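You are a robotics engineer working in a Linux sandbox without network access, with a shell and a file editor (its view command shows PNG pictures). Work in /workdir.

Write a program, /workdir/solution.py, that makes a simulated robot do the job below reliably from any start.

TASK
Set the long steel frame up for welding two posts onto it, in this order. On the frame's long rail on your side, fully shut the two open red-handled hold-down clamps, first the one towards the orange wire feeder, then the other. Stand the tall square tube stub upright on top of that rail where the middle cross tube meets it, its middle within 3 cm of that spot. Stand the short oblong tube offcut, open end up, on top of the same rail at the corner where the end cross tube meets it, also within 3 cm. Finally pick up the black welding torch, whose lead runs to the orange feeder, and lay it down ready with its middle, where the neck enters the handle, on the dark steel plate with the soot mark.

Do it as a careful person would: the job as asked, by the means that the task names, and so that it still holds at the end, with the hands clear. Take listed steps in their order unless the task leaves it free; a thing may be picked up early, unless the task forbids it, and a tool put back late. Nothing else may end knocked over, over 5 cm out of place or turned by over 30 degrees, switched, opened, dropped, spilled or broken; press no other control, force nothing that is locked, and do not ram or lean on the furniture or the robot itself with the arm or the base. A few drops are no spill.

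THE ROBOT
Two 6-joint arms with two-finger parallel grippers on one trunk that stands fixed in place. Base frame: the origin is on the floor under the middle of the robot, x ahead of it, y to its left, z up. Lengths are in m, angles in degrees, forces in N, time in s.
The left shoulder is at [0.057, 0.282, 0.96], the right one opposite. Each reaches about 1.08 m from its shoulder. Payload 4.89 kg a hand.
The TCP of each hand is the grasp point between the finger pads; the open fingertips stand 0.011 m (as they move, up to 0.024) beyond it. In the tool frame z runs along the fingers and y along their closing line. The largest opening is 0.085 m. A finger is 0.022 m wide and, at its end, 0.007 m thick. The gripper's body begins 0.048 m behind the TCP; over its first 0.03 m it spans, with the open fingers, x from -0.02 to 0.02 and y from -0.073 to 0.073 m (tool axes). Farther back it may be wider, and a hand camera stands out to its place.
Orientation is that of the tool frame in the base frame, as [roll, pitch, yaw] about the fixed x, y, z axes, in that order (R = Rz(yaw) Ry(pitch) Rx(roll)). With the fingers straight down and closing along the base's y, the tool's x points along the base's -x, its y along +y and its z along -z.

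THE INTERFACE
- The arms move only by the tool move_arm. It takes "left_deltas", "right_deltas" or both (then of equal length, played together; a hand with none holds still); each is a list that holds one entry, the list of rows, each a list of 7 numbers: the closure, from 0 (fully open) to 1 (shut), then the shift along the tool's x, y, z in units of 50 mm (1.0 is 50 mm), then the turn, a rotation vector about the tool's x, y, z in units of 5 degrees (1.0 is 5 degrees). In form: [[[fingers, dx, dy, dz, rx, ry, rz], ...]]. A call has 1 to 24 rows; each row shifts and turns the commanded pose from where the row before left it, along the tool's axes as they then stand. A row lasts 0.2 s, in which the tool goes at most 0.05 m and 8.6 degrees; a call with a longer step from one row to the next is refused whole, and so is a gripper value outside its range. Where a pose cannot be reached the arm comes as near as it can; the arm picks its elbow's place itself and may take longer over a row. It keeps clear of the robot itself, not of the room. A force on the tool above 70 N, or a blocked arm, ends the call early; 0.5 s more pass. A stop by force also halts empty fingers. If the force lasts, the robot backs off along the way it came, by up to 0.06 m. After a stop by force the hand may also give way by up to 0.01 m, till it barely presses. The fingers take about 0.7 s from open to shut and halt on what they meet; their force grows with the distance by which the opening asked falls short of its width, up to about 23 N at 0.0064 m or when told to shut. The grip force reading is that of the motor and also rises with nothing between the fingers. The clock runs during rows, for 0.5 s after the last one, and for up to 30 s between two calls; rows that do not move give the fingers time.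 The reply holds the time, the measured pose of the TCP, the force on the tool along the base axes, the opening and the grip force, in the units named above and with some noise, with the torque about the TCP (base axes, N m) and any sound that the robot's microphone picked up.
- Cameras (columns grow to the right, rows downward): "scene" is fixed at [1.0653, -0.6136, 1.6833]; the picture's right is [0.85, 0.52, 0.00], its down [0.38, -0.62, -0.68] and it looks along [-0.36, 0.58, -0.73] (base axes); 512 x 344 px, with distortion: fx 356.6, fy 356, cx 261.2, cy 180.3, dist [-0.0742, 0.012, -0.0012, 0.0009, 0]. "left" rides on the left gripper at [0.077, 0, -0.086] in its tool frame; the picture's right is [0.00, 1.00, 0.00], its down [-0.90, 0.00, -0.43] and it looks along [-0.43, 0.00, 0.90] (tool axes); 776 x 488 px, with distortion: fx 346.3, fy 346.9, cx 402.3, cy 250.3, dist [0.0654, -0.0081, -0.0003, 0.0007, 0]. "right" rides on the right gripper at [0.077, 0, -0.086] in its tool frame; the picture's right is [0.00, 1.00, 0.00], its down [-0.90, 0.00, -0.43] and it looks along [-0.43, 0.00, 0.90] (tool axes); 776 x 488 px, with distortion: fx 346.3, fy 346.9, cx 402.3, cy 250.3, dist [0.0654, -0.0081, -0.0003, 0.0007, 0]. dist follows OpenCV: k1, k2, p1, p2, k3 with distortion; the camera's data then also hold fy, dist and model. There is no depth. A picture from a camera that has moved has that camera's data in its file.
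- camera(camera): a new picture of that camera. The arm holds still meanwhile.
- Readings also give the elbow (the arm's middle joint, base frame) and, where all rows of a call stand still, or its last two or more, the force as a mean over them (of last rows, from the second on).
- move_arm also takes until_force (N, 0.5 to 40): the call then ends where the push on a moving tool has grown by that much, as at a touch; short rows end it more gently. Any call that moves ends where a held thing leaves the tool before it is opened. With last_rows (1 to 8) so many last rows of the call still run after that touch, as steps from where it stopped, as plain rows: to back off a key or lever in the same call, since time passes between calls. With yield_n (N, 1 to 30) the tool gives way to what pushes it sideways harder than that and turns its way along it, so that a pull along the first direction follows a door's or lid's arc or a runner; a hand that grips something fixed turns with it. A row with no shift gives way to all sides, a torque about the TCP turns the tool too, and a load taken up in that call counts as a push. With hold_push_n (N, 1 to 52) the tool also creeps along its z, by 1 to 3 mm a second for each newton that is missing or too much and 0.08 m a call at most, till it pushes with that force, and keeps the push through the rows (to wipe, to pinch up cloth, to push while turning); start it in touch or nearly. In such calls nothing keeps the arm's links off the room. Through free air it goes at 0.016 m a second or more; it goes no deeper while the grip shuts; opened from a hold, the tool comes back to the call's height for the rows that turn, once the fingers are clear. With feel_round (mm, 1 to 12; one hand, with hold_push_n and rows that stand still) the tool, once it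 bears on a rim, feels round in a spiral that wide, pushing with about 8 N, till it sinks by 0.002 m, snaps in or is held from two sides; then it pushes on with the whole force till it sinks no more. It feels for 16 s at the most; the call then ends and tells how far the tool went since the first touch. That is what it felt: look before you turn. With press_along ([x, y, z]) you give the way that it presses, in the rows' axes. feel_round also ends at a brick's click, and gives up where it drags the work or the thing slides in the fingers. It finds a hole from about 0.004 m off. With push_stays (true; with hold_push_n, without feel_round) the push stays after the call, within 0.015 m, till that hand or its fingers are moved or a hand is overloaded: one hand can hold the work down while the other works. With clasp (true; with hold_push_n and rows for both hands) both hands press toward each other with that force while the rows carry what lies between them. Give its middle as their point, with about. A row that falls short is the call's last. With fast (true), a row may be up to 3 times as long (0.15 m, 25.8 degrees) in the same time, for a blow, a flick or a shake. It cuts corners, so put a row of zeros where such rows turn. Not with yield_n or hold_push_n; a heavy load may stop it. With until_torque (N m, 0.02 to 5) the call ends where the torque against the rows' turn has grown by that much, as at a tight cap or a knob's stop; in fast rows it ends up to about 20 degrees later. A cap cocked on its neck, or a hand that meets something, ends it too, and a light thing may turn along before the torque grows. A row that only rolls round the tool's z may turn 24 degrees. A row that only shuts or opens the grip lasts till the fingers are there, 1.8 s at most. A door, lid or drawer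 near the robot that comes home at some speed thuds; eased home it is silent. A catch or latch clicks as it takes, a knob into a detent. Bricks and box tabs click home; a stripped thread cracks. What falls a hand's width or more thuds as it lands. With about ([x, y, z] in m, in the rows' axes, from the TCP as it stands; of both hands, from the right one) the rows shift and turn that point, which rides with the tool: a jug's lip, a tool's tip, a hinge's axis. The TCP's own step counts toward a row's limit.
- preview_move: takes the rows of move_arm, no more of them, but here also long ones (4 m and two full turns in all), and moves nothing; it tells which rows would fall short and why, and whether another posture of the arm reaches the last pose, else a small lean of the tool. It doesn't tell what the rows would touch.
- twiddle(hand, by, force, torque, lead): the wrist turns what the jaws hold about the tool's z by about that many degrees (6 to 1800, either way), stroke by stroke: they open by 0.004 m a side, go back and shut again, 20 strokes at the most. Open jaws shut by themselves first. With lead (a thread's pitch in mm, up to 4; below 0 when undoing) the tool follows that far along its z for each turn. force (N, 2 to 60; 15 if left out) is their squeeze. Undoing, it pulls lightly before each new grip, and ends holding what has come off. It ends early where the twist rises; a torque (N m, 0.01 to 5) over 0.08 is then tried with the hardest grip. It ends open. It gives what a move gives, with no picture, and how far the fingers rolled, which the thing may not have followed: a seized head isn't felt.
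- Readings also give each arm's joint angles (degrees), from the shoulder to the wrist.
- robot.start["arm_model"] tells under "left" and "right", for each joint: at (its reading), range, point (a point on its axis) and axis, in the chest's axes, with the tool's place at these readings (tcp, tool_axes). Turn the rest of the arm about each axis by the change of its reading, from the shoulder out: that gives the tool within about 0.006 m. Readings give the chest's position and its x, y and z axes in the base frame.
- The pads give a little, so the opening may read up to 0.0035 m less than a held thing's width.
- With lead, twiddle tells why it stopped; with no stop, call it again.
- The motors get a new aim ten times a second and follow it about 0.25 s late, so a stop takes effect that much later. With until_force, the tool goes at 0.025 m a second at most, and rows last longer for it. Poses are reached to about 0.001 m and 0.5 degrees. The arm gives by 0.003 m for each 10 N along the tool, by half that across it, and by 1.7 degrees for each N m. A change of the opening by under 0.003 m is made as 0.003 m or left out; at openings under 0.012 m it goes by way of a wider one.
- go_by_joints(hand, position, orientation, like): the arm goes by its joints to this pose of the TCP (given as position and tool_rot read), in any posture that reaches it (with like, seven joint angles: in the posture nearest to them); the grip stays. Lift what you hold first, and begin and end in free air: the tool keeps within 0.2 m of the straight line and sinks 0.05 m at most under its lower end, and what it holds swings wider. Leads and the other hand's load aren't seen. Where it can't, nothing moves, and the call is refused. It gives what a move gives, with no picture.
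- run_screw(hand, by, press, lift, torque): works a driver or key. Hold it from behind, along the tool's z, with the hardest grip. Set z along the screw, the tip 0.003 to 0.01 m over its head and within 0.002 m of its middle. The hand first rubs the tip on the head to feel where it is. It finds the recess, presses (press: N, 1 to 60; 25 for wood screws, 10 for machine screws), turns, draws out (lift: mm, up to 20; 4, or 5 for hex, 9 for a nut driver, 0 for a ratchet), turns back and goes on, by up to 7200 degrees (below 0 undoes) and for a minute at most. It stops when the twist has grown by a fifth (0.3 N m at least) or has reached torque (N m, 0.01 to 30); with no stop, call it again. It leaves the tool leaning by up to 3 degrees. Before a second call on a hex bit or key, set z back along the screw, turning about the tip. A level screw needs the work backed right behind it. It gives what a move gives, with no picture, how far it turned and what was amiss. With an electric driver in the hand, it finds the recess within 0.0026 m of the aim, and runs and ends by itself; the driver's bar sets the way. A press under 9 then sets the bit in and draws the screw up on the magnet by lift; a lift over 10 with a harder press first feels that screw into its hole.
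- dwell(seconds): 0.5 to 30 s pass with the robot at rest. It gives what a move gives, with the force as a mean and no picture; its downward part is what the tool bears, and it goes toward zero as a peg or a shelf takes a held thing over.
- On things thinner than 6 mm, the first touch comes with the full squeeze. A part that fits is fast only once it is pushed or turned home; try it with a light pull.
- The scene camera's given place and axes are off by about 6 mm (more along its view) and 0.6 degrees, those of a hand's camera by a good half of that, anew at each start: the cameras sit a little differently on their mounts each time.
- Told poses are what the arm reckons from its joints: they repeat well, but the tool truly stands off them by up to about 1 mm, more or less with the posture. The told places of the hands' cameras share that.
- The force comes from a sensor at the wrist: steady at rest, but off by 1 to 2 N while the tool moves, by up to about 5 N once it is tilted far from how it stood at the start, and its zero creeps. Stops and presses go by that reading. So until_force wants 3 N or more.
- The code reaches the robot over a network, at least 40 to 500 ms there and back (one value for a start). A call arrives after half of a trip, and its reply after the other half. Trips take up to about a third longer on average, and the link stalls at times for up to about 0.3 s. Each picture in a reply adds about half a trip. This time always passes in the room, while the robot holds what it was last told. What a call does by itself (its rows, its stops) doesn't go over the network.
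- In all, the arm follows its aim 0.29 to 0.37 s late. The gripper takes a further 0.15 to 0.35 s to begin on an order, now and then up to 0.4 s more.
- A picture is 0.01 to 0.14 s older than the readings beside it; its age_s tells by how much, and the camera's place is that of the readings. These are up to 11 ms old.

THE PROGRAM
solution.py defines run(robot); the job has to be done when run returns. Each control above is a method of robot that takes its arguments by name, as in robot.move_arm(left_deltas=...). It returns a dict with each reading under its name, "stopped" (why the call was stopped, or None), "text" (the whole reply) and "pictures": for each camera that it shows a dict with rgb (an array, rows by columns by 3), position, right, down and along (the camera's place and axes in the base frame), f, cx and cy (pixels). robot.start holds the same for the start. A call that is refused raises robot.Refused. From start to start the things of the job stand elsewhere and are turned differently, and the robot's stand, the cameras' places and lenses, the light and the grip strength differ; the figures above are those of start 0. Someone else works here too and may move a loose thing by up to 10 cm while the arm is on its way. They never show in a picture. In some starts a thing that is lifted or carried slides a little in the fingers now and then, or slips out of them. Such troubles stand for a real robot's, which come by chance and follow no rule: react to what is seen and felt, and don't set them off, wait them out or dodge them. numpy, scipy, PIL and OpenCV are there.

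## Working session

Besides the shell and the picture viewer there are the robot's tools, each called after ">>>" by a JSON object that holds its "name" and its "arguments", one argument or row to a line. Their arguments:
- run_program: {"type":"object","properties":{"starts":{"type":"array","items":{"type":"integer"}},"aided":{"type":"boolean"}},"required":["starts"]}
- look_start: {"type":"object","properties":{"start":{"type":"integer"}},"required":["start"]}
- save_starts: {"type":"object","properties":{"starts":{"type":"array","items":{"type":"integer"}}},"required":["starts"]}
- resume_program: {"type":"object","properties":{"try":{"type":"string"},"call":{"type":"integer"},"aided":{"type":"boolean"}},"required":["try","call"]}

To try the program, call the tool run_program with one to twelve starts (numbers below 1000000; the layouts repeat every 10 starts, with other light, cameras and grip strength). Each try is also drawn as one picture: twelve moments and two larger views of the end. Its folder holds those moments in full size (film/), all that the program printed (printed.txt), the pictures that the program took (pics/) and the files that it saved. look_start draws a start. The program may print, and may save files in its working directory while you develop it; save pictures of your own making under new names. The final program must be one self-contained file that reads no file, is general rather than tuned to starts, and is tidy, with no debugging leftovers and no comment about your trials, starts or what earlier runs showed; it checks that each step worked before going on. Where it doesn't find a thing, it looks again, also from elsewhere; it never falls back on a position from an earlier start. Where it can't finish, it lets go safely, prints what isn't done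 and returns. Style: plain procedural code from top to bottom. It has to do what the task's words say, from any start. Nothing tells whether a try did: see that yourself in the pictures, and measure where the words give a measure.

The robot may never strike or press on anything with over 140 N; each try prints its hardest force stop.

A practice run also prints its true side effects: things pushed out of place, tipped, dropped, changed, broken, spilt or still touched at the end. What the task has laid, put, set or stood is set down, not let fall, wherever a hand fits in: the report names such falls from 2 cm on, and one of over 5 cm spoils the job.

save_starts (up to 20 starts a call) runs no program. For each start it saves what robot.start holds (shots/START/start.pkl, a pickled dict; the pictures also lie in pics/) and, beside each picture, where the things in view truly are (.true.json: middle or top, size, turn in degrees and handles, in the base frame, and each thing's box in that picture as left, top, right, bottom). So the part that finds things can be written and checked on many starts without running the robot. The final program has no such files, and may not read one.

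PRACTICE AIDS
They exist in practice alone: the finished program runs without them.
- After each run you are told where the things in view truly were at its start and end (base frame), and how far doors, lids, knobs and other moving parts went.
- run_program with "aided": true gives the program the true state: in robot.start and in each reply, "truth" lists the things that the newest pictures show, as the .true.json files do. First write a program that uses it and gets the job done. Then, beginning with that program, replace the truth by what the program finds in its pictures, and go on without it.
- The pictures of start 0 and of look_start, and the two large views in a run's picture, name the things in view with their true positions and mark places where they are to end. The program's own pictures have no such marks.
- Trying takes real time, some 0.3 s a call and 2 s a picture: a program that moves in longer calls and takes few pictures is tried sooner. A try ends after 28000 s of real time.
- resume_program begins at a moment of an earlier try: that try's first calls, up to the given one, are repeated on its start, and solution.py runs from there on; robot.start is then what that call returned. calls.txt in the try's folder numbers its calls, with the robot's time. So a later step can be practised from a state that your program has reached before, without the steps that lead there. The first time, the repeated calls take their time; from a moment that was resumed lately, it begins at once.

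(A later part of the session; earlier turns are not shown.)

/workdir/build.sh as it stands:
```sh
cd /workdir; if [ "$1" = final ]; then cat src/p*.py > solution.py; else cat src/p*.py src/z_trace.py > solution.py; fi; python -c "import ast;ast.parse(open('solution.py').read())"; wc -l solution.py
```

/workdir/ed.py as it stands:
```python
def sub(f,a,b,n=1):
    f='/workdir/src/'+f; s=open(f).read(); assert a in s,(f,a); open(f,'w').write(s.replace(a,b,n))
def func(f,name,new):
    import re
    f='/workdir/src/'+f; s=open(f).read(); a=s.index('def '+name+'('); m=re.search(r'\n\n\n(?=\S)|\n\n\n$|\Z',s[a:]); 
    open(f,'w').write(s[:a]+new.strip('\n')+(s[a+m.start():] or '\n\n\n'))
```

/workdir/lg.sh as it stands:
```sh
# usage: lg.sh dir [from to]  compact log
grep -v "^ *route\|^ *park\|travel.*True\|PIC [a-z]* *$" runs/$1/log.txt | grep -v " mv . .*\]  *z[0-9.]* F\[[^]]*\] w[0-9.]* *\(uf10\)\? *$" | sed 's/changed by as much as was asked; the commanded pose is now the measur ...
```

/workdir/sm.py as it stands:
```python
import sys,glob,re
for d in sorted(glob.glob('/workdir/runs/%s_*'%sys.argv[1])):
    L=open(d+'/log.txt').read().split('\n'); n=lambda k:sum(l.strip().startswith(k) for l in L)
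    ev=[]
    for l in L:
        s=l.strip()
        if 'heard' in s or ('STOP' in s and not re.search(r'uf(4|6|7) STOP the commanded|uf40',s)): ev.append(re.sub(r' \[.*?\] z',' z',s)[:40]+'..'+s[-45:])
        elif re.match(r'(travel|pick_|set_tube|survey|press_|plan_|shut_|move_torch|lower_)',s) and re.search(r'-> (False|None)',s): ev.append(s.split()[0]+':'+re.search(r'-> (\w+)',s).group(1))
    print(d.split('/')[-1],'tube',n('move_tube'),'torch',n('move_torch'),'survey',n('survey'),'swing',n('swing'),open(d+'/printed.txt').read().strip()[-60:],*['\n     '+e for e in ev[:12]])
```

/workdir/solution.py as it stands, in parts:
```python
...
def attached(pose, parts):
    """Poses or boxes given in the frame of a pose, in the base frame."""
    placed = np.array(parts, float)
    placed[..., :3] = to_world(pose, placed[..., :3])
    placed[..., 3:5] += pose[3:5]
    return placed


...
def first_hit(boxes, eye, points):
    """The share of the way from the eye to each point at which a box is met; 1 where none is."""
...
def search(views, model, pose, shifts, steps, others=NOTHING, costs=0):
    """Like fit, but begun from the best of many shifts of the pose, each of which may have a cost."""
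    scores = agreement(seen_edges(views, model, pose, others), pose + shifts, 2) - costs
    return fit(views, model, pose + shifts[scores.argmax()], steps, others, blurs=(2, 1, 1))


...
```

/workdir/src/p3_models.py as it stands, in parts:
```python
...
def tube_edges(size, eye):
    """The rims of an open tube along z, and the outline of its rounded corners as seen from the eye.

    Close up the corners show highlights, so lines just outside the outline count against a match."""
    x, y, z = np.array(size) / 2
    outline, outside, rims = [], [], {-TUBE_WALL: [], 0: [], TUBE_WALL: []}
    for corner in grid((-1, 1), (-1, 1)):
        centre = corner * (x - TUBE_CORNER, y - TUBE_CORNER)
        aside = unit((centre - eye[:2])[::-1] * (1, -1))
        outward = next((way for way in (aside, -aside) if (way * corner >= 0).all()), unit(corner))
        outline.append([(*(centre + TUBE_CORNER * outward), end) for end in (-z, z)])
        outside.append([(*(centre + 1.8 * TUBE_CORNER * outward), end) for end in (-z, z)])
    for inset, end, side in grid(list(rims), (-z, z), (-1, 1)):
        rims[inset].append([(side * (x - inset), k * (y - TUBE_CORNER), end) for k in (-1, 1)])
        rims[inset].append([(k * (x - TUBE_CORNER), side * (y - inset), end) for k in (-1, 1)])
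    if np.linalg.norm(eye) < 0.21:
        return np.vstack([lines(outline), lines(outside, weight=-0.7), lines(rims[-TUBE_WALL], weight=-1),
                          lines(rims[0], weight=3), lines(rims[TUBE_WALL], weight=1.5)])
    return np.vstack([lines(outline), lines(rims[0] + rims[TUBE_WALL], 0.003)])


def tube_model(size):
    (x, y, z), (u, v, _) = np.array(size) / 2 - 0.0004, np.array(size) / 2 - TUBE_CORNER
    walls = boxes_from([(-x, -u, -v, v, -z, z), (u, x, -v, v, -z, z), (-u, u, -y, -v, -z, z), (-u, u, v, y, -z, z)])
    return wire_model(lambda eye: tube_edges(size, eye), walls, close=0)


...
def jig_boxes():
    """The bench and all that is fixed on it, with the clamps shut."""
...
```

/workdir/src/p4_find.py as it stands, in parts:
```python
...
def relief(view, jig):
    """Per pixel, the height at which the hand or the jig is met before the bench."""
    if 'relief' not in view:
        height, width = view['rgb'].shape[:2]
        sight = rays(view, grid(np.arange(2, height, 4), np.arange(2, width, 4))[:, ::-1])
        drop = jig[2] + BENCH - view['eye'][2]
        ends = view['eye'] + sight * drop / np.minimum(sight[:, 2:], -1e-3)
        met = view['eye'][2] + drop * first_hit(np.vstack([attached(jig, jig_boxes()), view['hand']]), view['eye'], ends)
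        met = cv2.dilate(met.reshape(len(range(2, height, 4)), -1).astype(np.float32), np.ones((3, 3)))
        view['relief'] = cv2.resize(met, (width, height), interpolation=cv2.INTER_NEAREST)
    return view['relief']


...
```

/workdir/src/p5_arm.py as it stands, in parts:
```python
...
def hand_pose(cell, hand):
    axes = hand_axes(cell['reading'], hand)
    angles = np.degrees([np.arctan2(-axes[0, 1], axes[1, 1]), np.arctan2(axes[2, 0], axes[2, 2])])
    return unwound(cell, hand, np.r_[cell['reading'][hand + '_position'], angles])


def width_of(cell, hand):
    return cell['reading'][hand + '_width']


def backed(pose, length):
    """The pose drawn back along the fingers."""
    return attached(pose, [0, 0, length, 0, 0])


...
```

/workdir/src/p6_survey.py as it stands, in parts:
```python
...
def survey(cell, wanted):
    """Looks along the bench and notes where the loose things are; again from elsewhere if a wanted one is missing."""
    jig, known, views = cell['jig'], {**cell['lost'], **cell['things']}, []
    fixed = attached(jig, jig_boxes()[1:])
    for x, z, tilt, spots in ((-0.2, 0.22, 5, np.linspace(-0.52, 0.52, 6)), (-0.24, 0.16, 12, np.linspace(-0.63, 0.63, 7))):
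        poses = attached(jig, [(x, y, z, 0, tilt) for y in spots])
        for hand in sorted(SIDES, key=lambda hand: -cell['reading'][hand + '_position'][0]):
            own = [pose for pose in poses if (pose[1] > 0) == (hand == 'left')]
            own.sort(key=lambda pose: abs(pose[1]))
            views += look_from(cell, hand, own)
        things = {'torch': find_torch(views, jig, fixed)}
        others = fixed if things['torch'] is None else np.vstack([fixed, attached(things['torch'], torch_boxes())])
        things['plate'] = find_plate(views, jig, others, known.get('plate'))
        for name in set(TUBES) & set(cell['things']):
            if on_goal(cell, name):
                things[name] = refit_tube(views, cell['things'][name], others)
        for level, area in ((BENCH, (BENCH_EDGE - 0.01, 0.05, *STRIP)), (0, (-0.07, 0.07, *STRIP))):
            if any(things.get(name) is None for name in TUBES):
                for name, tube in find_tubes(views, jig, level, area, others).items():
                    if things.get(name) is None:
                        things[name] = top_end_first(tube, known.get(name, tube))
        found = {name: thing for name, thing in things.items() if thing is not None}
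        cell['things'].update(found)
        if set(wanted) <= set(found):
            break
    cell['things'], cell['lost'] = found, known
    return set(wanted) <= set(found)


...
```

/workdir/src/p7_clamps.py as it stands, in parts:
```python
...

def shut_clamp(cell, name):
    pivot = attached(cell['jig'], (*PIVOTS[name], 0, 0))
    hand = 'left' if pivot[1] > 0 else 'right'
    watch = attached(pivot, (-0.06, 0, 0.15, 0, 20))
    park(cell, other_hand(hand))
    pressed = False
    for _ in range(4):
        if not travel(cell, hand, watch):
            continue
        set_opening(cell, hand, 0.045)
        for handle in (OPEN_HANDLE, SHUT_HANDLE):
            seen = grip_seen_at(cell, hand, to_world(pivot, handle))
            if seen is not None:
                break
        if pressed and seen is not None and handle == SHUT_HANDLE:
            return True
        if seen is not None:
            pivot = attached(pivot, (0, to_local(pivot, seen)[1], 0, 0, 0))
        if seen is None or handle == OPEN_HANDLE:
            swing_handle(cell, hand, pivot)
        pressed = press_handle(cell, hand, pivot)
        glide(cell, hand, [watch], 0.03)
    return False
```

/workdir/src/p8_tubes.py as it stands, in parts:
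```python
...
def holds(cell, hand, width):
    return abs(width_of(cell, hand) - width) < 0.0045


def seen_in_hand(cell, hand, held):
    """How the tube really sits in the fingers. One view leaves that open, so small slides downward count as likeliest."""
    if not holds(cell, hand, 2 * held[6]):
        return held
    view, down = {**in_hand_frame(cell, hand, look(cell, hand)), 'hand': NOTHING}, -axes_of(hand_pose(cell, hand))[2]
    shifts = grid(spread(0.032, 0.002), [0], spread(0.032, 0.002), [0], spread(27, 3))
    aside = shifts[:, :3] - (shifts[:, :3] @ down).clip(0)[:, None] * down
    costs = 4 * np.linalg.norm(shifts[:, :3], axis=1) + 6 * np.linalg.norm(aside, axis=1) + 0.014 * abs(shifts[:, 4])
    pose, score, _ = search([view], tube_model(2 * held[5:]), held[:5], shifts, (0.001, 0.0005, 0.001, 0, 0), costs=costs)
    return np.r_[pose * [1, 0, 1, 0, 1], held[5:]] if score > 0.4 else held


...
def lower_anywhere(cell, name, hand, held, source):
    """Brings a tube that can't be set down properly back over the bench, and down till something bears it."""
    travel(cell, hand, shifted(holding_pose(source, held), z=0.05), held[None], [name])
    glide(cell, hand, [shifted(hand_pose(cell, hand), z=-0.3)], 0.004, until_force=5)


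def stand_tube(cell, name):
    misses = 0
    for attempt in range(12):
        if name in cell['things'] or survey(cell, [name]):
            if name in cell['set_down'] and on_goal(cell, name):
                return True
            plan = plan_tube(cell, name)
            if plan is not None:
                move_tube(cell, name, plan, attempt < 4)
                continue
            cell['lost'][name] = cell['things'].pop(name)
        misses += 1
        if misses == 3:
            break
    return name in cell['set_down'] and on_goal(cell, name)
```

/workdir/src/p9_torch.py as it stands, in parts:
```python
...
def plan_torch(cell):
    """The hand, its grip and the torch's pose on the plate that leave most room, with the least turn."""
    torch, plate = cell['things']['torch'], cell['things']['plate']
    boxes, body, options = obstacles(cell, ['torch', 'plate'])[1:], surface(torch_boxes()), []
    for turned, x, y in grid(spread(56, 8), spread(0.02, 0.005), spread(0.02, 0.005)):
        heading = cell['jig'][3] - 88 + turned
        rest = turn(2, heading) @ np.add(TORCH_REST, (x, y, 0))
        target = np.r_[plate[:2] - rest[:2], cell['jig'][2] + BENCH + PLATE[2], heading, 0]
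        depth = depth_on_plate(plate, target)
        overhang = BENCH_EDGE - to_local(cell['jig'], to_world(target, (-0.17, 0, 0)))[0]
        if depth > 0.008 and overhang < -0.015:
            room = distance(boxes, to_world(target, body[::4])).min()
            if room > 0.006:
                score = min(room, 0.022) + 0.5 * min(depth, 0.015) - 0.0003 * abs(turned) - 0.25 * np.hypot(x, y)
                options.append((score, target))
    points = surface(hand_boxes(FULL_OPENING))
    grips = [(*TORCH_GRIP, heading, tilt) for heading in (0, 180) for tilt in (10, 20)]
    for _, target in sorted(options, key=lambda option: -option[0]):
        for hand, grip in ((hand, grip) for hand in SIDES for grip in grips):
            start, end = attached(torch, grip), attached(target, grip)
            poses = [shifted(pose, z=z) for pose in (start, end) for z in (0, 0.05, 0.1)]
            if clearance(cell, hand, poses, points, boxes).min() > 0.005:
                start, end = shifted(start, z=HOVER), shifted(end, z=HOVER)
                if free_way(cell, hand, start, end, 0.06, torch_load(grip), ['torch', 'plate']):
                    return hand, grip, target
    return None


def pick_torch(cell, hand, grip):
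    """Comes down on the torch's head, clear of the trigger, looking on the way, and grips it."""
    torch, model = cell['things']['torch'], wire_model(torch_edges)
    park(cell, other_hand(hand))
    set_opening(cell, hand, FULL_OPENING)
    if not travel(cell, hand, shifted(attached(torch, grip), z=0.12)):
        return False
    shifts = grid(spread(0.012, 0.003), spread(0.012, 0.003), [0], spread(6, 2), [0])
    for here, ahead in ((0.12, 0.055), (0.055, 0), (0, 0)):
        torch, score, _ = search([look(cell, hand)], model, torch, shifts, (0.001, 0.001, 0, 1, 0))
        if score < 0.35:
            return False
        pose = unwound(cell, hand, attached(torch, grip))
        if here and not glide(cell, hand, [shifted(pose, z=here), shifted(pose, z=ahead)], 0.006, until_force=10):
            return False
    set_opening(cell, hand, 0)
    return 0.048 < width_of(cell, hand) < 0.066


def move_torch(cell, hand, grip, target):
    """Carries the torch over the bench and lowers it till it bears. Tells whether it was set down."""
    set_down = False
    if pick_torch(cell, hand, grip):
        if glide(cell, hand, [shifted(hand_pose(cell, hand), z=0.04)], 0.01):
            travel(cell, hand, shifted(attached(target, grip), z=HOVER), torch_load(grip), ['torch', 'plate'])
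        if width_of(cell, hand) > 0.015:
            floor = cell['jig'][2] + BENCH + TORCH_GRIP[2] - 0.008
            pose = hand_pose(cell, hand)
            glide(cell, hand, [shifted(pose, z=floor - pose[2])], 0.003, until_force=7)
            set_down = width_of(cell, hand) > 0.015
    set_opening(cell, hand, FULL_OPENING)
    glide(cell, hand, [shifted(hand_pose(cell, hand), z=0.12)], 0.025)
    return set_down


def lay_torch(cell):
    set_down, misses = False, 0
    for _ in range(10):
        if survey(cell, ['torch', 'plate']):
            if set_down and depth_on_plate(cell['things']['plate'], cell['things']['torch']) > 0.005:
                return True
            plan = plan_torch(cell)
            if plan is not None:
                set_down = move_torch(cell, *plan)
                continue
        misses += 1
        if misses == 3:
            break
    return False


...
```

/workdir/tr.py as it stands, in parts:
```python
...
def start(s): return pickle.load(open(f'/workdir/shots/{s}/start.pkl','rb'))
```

```bash
cd /workdir && python sm.py 015 | cut -c1-120; for s in 63 67 68; do W=130 sh lg.sh 015_start$s | sed -n '/pick_torch/,/survey/p' | grep -v PIC | cut -c1-110; done
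```

```text
015_start63 tube 4 torch 1 survey 3 swing 2 All steps are done.
015_start67 tube 5 torch 1 survey 4 swing 2 All steps are done. 
     pick_tube:None
015_start68 tube 6 torch 1 survey 6 swing 2 All steps are done. 
     #115 mv r t270 z0.8529 F[0.7, 0.1, -1.2]..l; the commanded pose is now the measured one 
     set_tube_down:False 
     set_tube_down:False 
     pick_tube:None 
     #160 mv l t402 z0.8504 F[0.2, -1.9, 0.7]..l; the commanded pose is now the measured one 
     set_tube_down:False 
     set_tube_down:False
   pick_torch left (-.060 0 .032 180 20) -> True
    search -> ([.718 .318 .757 -88 0] .790 97.936)
    search -> ([.719 .317 .757 -88 0] .696 87.693)
    search -> ([.718 .324 .757 -84 0] .355 71.168)
   #172 mv l t420 [.741 -.008 .800] z.7997 F[-1.7, -.1, -6.7] w.0584 uf7 STOP  
  survey (torch plate) -> True 9s{torch:[.749 -.071 .758 -87 0] plate:[.752 -.039 .761 114 0 .075 .045 .002] s
   pick_torch left (-.060 0 .032 180 10) -> True
    search -> ([.672 .318 .758 -88 0] .816 11.110)
    search -> ([.671 .319 .758 -88 0] .752 97.899)
    search -> ([.671 .319 .758 -85 0] .395 66.585)
   #188 mv l t504 [.742 -.122 .794] z.7937 F[.4, -.8, -7.4] w.0580 uf7 STOP  
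  survey (torch plate) -> True 8s{torch:[.740 -.183 .767 -95 0] plate:[.758 -.156 .762 81 0 .075 .045 .002] of
   pick_torch left (-.060 0 .032 180 20) -> True
    search -> ([.770 .316 .763 -88 0] .756 94.678)
    search -> ([.769 .315 .763 -88 0] .725 85.991)
    search -> ([.769 .326 .763 -88 0] .409 72.856)
   #222 mv l t582 [.815 .112 .801] z.8008 F[-1.4, -1.6, -4.7] w.0584 uf7 STOP  
  survey (torch plate) -> True 8s{torch:[.823 .055 .766 -86 0] plate:[.825 .080 .763 .299 0 .075 .045 .002] of
```

```bash
cd /workdir && python - <<'EOF'
import glob,re
for d in sorted(glob.glob('runs/0[01]*')):
    try: L=open(d+'/log.txt').read().split('\n')
    except: continue
    for i,l in enumerate(L):
        if re.match(r'\s*pick_(tube|torch).*-> (None|False)',l) and d[5:8]>='010':
            ind=len(l)-len(l.lstrip()); out=[]
            for l2 in L[i+1:]:
                if len(l2)-len(l2.lstrip())<=ind: break
                if 'search' in l2: out.append(l2.split(']')[1].split()[0])
                if 'STOP' in l2: out.append('STOP')
            print(d[5:],l.split()[0:2],out)
sc=[]
for d in sorted(glob.glob('runs/01[0-4]*')):
    L=open(d+'/log.txt').read().split('\n')
    for i,l in enumerate(L):
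        if l.strip().startswith('pick_torch'):
            s=[float(x.split(']')[1].split()[0]) for x in L[i+1:i+14] if 'search' in x][:3]
            if len(s)==3: sc.append(s)
import numpy as np
print(np.min(sc,0),np.median(sc,0))
EOF
awk 'length>120 {print FILENAME": "FNR": "length}' src/p*.py; python -m pyflakes <(cat src/p*.py) 2>&1 | head
```

```text
014_start58 ['pick_tube', 'offcut'] ['0.188']
015_start67 ['pick_tube', 'offcut'] ['0.761', '0.198']
015_start68 ['pick_tube', 'offcut'] ['0.617', '0.116']
src/p4_find.py: 54: 121
src/p6_survey.py: 48: 124
src/p8_tubes.py: 125: 122
src/p8_tubes.py: 132: 122
python3.13: No module named pyflakesTraceback (most recent call last):
  File "<stdin>", line 21, in <module>
    return _wrapreduction(a, np.minimum, 'min', axis, None, out,
                          keepdims=keepdims, initial=initial, where=where)
    return ufunc.reduce(obj, axis, dtype, out, **passkwargs)
           ~~~~~~~~~~~~^^^^^^^^^^^^^^^^^^^^^^^^^^^^^^^^^^^^^
ValueError: zero-size array to reduction operation minimum which has no identity
```

```bash
cd /workdir && cat > e.py <<'EOF'
from ed import *
sub('p9_torch.py',"if score < 0.35:","if score < 0.3:")
sub('p9_torch.py',"heading = cell['jig'][3] - 88 + turned","heading = torch[3] + turned")
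sub('p4_find.py',"""        met = view['eye'][2] + drop * first_hit(np.vstack([attached(jig, jig_boxes()), view['hand']]), view['eye'], ends)
""","""        screens = np.vstack([attached(jig, jig_boxes()), view['hand']])
        met = view['eye'][2] + drop * first_hit(screens, view['eye'], ends)
""")
sub('p6_survey.py',"""    for x, z, tilt, spots in ((-0.2, 0.22, 5, np.linspace(-0.52, 0.52, 6)), (-0.24, 0.16, 12, np.linspace(-0.63, 0.63, 7))):
        poses = attached(jig, [(x, y, z, 0, tilt) for y in spots])
""","""    for x, z, tilt, reach, count in ((-0.2, 0.22, 5, 0.52, 6), (-0.24, 0.16, 12, 0.63, 7)):
        poses = attached(jig, [(x, y, z, 0, tilt) for y in np.linspace(-reach, reach, count)])
""")
sub('p8_tubes.py','''"""How the tube really sits in the fingers. One view leaves that open, so small slides downward count as likeliest."""''','''"""How the tube really sits in the fingers. Where the picture leaves doubt, a small slide downward is likeliest."""''')
sub('p8_tubes.py',"""    pose, score, _ = search([view], tube_model(2 * held[5:]), held[:5], shifts, (0.001, 0.0005, 0.001, 0, 0), costs=costs)
    return np.r_[pose * [1, 0, 1, 0, 1], held[5:]] if score > 0.4 else held""","""    model = tube_model(2 * held[5:])
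    pose, score, _ = search([view], model, held[:5], shifts, (0.001, 0.0005, 0.001, 0, 0), costs=costs)
    return np.r_[pose * [1, 0, 1, 0, 1], held[5:]] if score > 0.35 else held""")
sub('p8_tubes.py',"def stand_tube(cell, name):\n",'def stand_tube(cell, name):\n    """Moves the tube, and seeks it again if it is lost, till it is seen standing on its spot."""\n')
sub('p9_torch.py',"def lay_torch(cell):\n",'def lay_torch(cell):\n    """Moves the torch, and looks again, till it is seen lying on the plate."""\n')
sub('p7_clamps.py',"def shut_clamp(cell, name):\n",'def shut_clamp(cell, name):\n    """Works the clamp\'s handle till it is both felt and seen to lie fully down."""\n')
sub('p3_models.py','''Close up the corners show highlights, so lines just outside the outline count against a match."""''','''Close up, highlights and inner rims pass for the outline, so edges just outside it count against a match."""''')
EOF
python e.py; sh build.sh final; awk 'length>120 {print FILENAME": "FNR": "length}' solution.py; python - <<'EOF'
import ast,re
s=open('/workdir/solution.py').read(); t=ast.parse(s)
names=[n.name for n in t.body if isinstance(n,ast.FunctionDef)]+[x.id for n in t.body if isinstance(n,ast.Assign) for tg in n.targets for x in ast.walk(tg) if isinstance(x,ast.Name)]
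print('unused globals',[n for n in names if len(re.findall(r'\b'+n+r'\b',s))<2])
for f in t.body:
    if isinstance(f,ast.FunctionDef):
        st={x.id for x in ast.walk(f) if isinstance(x,ast.Name) and isinstance(x.ctx,ast.Store)}|{a.arg for a in f.args.args}
        ld={x.id for x in ast.walk(f) if isinstance(x,ast.Name) and isinstance(x.ctx,ast.Load)}
        if st-ld-{'_'}: print(f.name,st-ld-{'_'})
print(repr(s[-120:])); print([m.start() for m in re.finditer(r'\n{4,}',s)])
EOF
sed -n '/^def set_tube_down/,/^# ----.* torch/p' solution.py
```

```text
1278 solution.py
unused globals ['run']
"and in SIDES:\n        park(cell, hand)\n    print('Not done: ' + '; '.join(undone) if undone else 'All steps are done.')\n"
[]
def set_tube_down(cell, name, hand, held, targets):
    """Carries the tube to a target and lowers it till it bears. Tells whether it stands there, still held."""
    for _ in range(4):
        if not holds(cell, hand, 2 * held[6]):
            return False
        way = best_place(cell, hand, name, held, targets, hand_pose(cell, hand))[1]
        if way is None:
            return False
        arrived = travel(cell, hand, shifted(holding_pose(way, held), z=HOVER), held[None], [name])
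        before, held[:] = held.copy(), seen_in_hand(cell, hand, held)
        if not arrived or has_slid(held, before):
            continue
        pose = unwound(cell, hand, holding_pose(way, held))
        touched = not glide(cell, hand, [shifted(pose, z=0.025), shifted(pose, z=-0.012)], 0.003, until_force=4)
        if touched and holds(cell, hand, 2 * held[6]):
            held[:] = seen_in_hand(cell, hand, held)
            tube = attached(hand_pose(cell, hand), held)
            if np.linalg.norm(tube[:3] - way[:3]) < 0.012 and abs(tube[4] - way[4]) < 9:
                cell['things'][name] = np.r_[tube[:2], way[2:]]
                return True
        glide(cell, hand, [shifted(hand_pose(cell, hand), z=0.03)], 0.015)
    return False


def move_tube(cell, name, plan, fussy):
    """Carries a plan out. A fussy move sets a tube back that has slid at the lift, to take it afresh."""
    hand, way, planned, opening, targets = plan
    source = pick_tube(cell, name, hand, way, planned, opening)
    cell['lost'][name] = cell['things'].pop(name)
    cell['set_down'].discard(name)
    if source is None:
        return
    held = seen_in_hand(cell, hand, planned).copy()
    stands = not (fussy and has_slid(held, planned)) and set_tube_down(cell, name, hand, held, targets)
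    stands = stands or set_tube_down(cell, name, hand, held, [(source, 0)])
    if not stands and holds(cell, hand, 2 * held[6]):
        lower_anywhere(cell, name, hand, held, source)
    tube = attached(hand_pose(cell, hand), held)
    if not holds(cell, hand, 2 * held[6]):
        gone = tube[:2] - source[:2]
        tube[:2] -= unit(gone) * min(np.linalg.norm(gone), STOPPING_WAY)
    cell['lost'][name] = tube
    let_go(cell, hand, min(2 * held[6] + 0.025, FULL_OPENING))
    if stands:
        tube = refit_tube([look(cell, hand)], cell['things'].pop(name), obstacles(cell)[1:])
        cell['set_down'].add(name)
        if tube is not None:
            cell['things'][name] = tube


def lower_anywhere(cell, name, hand, held, source):
    """Brings a tube that can't be set down properly back over the bench, and down till something bears it."""
    travel(cell, hand, shifted(holding_pose(source, held), z=0.05), held[None], [name])
    glide(cell, hand, [shifted(hand_pose(cell, hand), z=-0.3)], 0.004, until_force=5)


def stand_tube(cell, name):
    """Moves the tube, and seeks it again if it is lost, till it is seen standing on its spot."""
    misses = 0
    for attempt in range(12):
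        if name in cell['things'] or survey(cell, [name]):
            if name in cell['set_down'] and on_goal(cell, name):
                return True
            plan = plan_tube(cell, name)
            if plan is not None:
                move_tube(cell, name, plan, attempt < 4)
                continue
            cell['lost'][name] = cell['things'].pop(name)
        misses += 1
        if misses == 3:
            break
    return name in cell['set_down'] and on_goal(cell, name)


# ---------------------------------------------------------------- torch
```

```bash
cd /workdir && cat > e.py <<'EOF'
from ed import *
sub('p8_tubes.py',"""    if not stands and holds(cell, hand, 2 * held[6]):
        lower_anywhere(cell, name, hand, held, source)
    tube = attached(hand_pose(cell, hand), held)
    if not holds(cell, hand, 2 * held[6]):
""","""    if not stands and not empty(cell, hand):
        lower_anywhere(cell, name, hand, held, source)
    tube = attached(hand_pose(cell, hand), held)
    if empty(cell, hand):
""")
sub('p5_arm.py',"def backed(pose, length):","""def empty(cell, hand):
    \"\"\"Whether the fingers, told to shut, have met nothing.\"\"\"
    return width_of(cell, hand) < 0.008


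def backed(pose, length):""")
sub('p9_torch.py',"        if width_of(cell, hand) > 0.015:","        if not empty(cell, hand):")
sub('p9_torch.py',"set_down = width_of(cell, hand) > 0.015","set_down = not empty(cell, hand)")
EOF
python e.py; sh build.sh final; md5sum solution.py; grep -n "truth\|open(\|pickle\|start [0-9]" solution.py
```

```text
1283 solution.py
8634ec5e199ad8c9ae5bf1eb6553e9b0  solution.py
```

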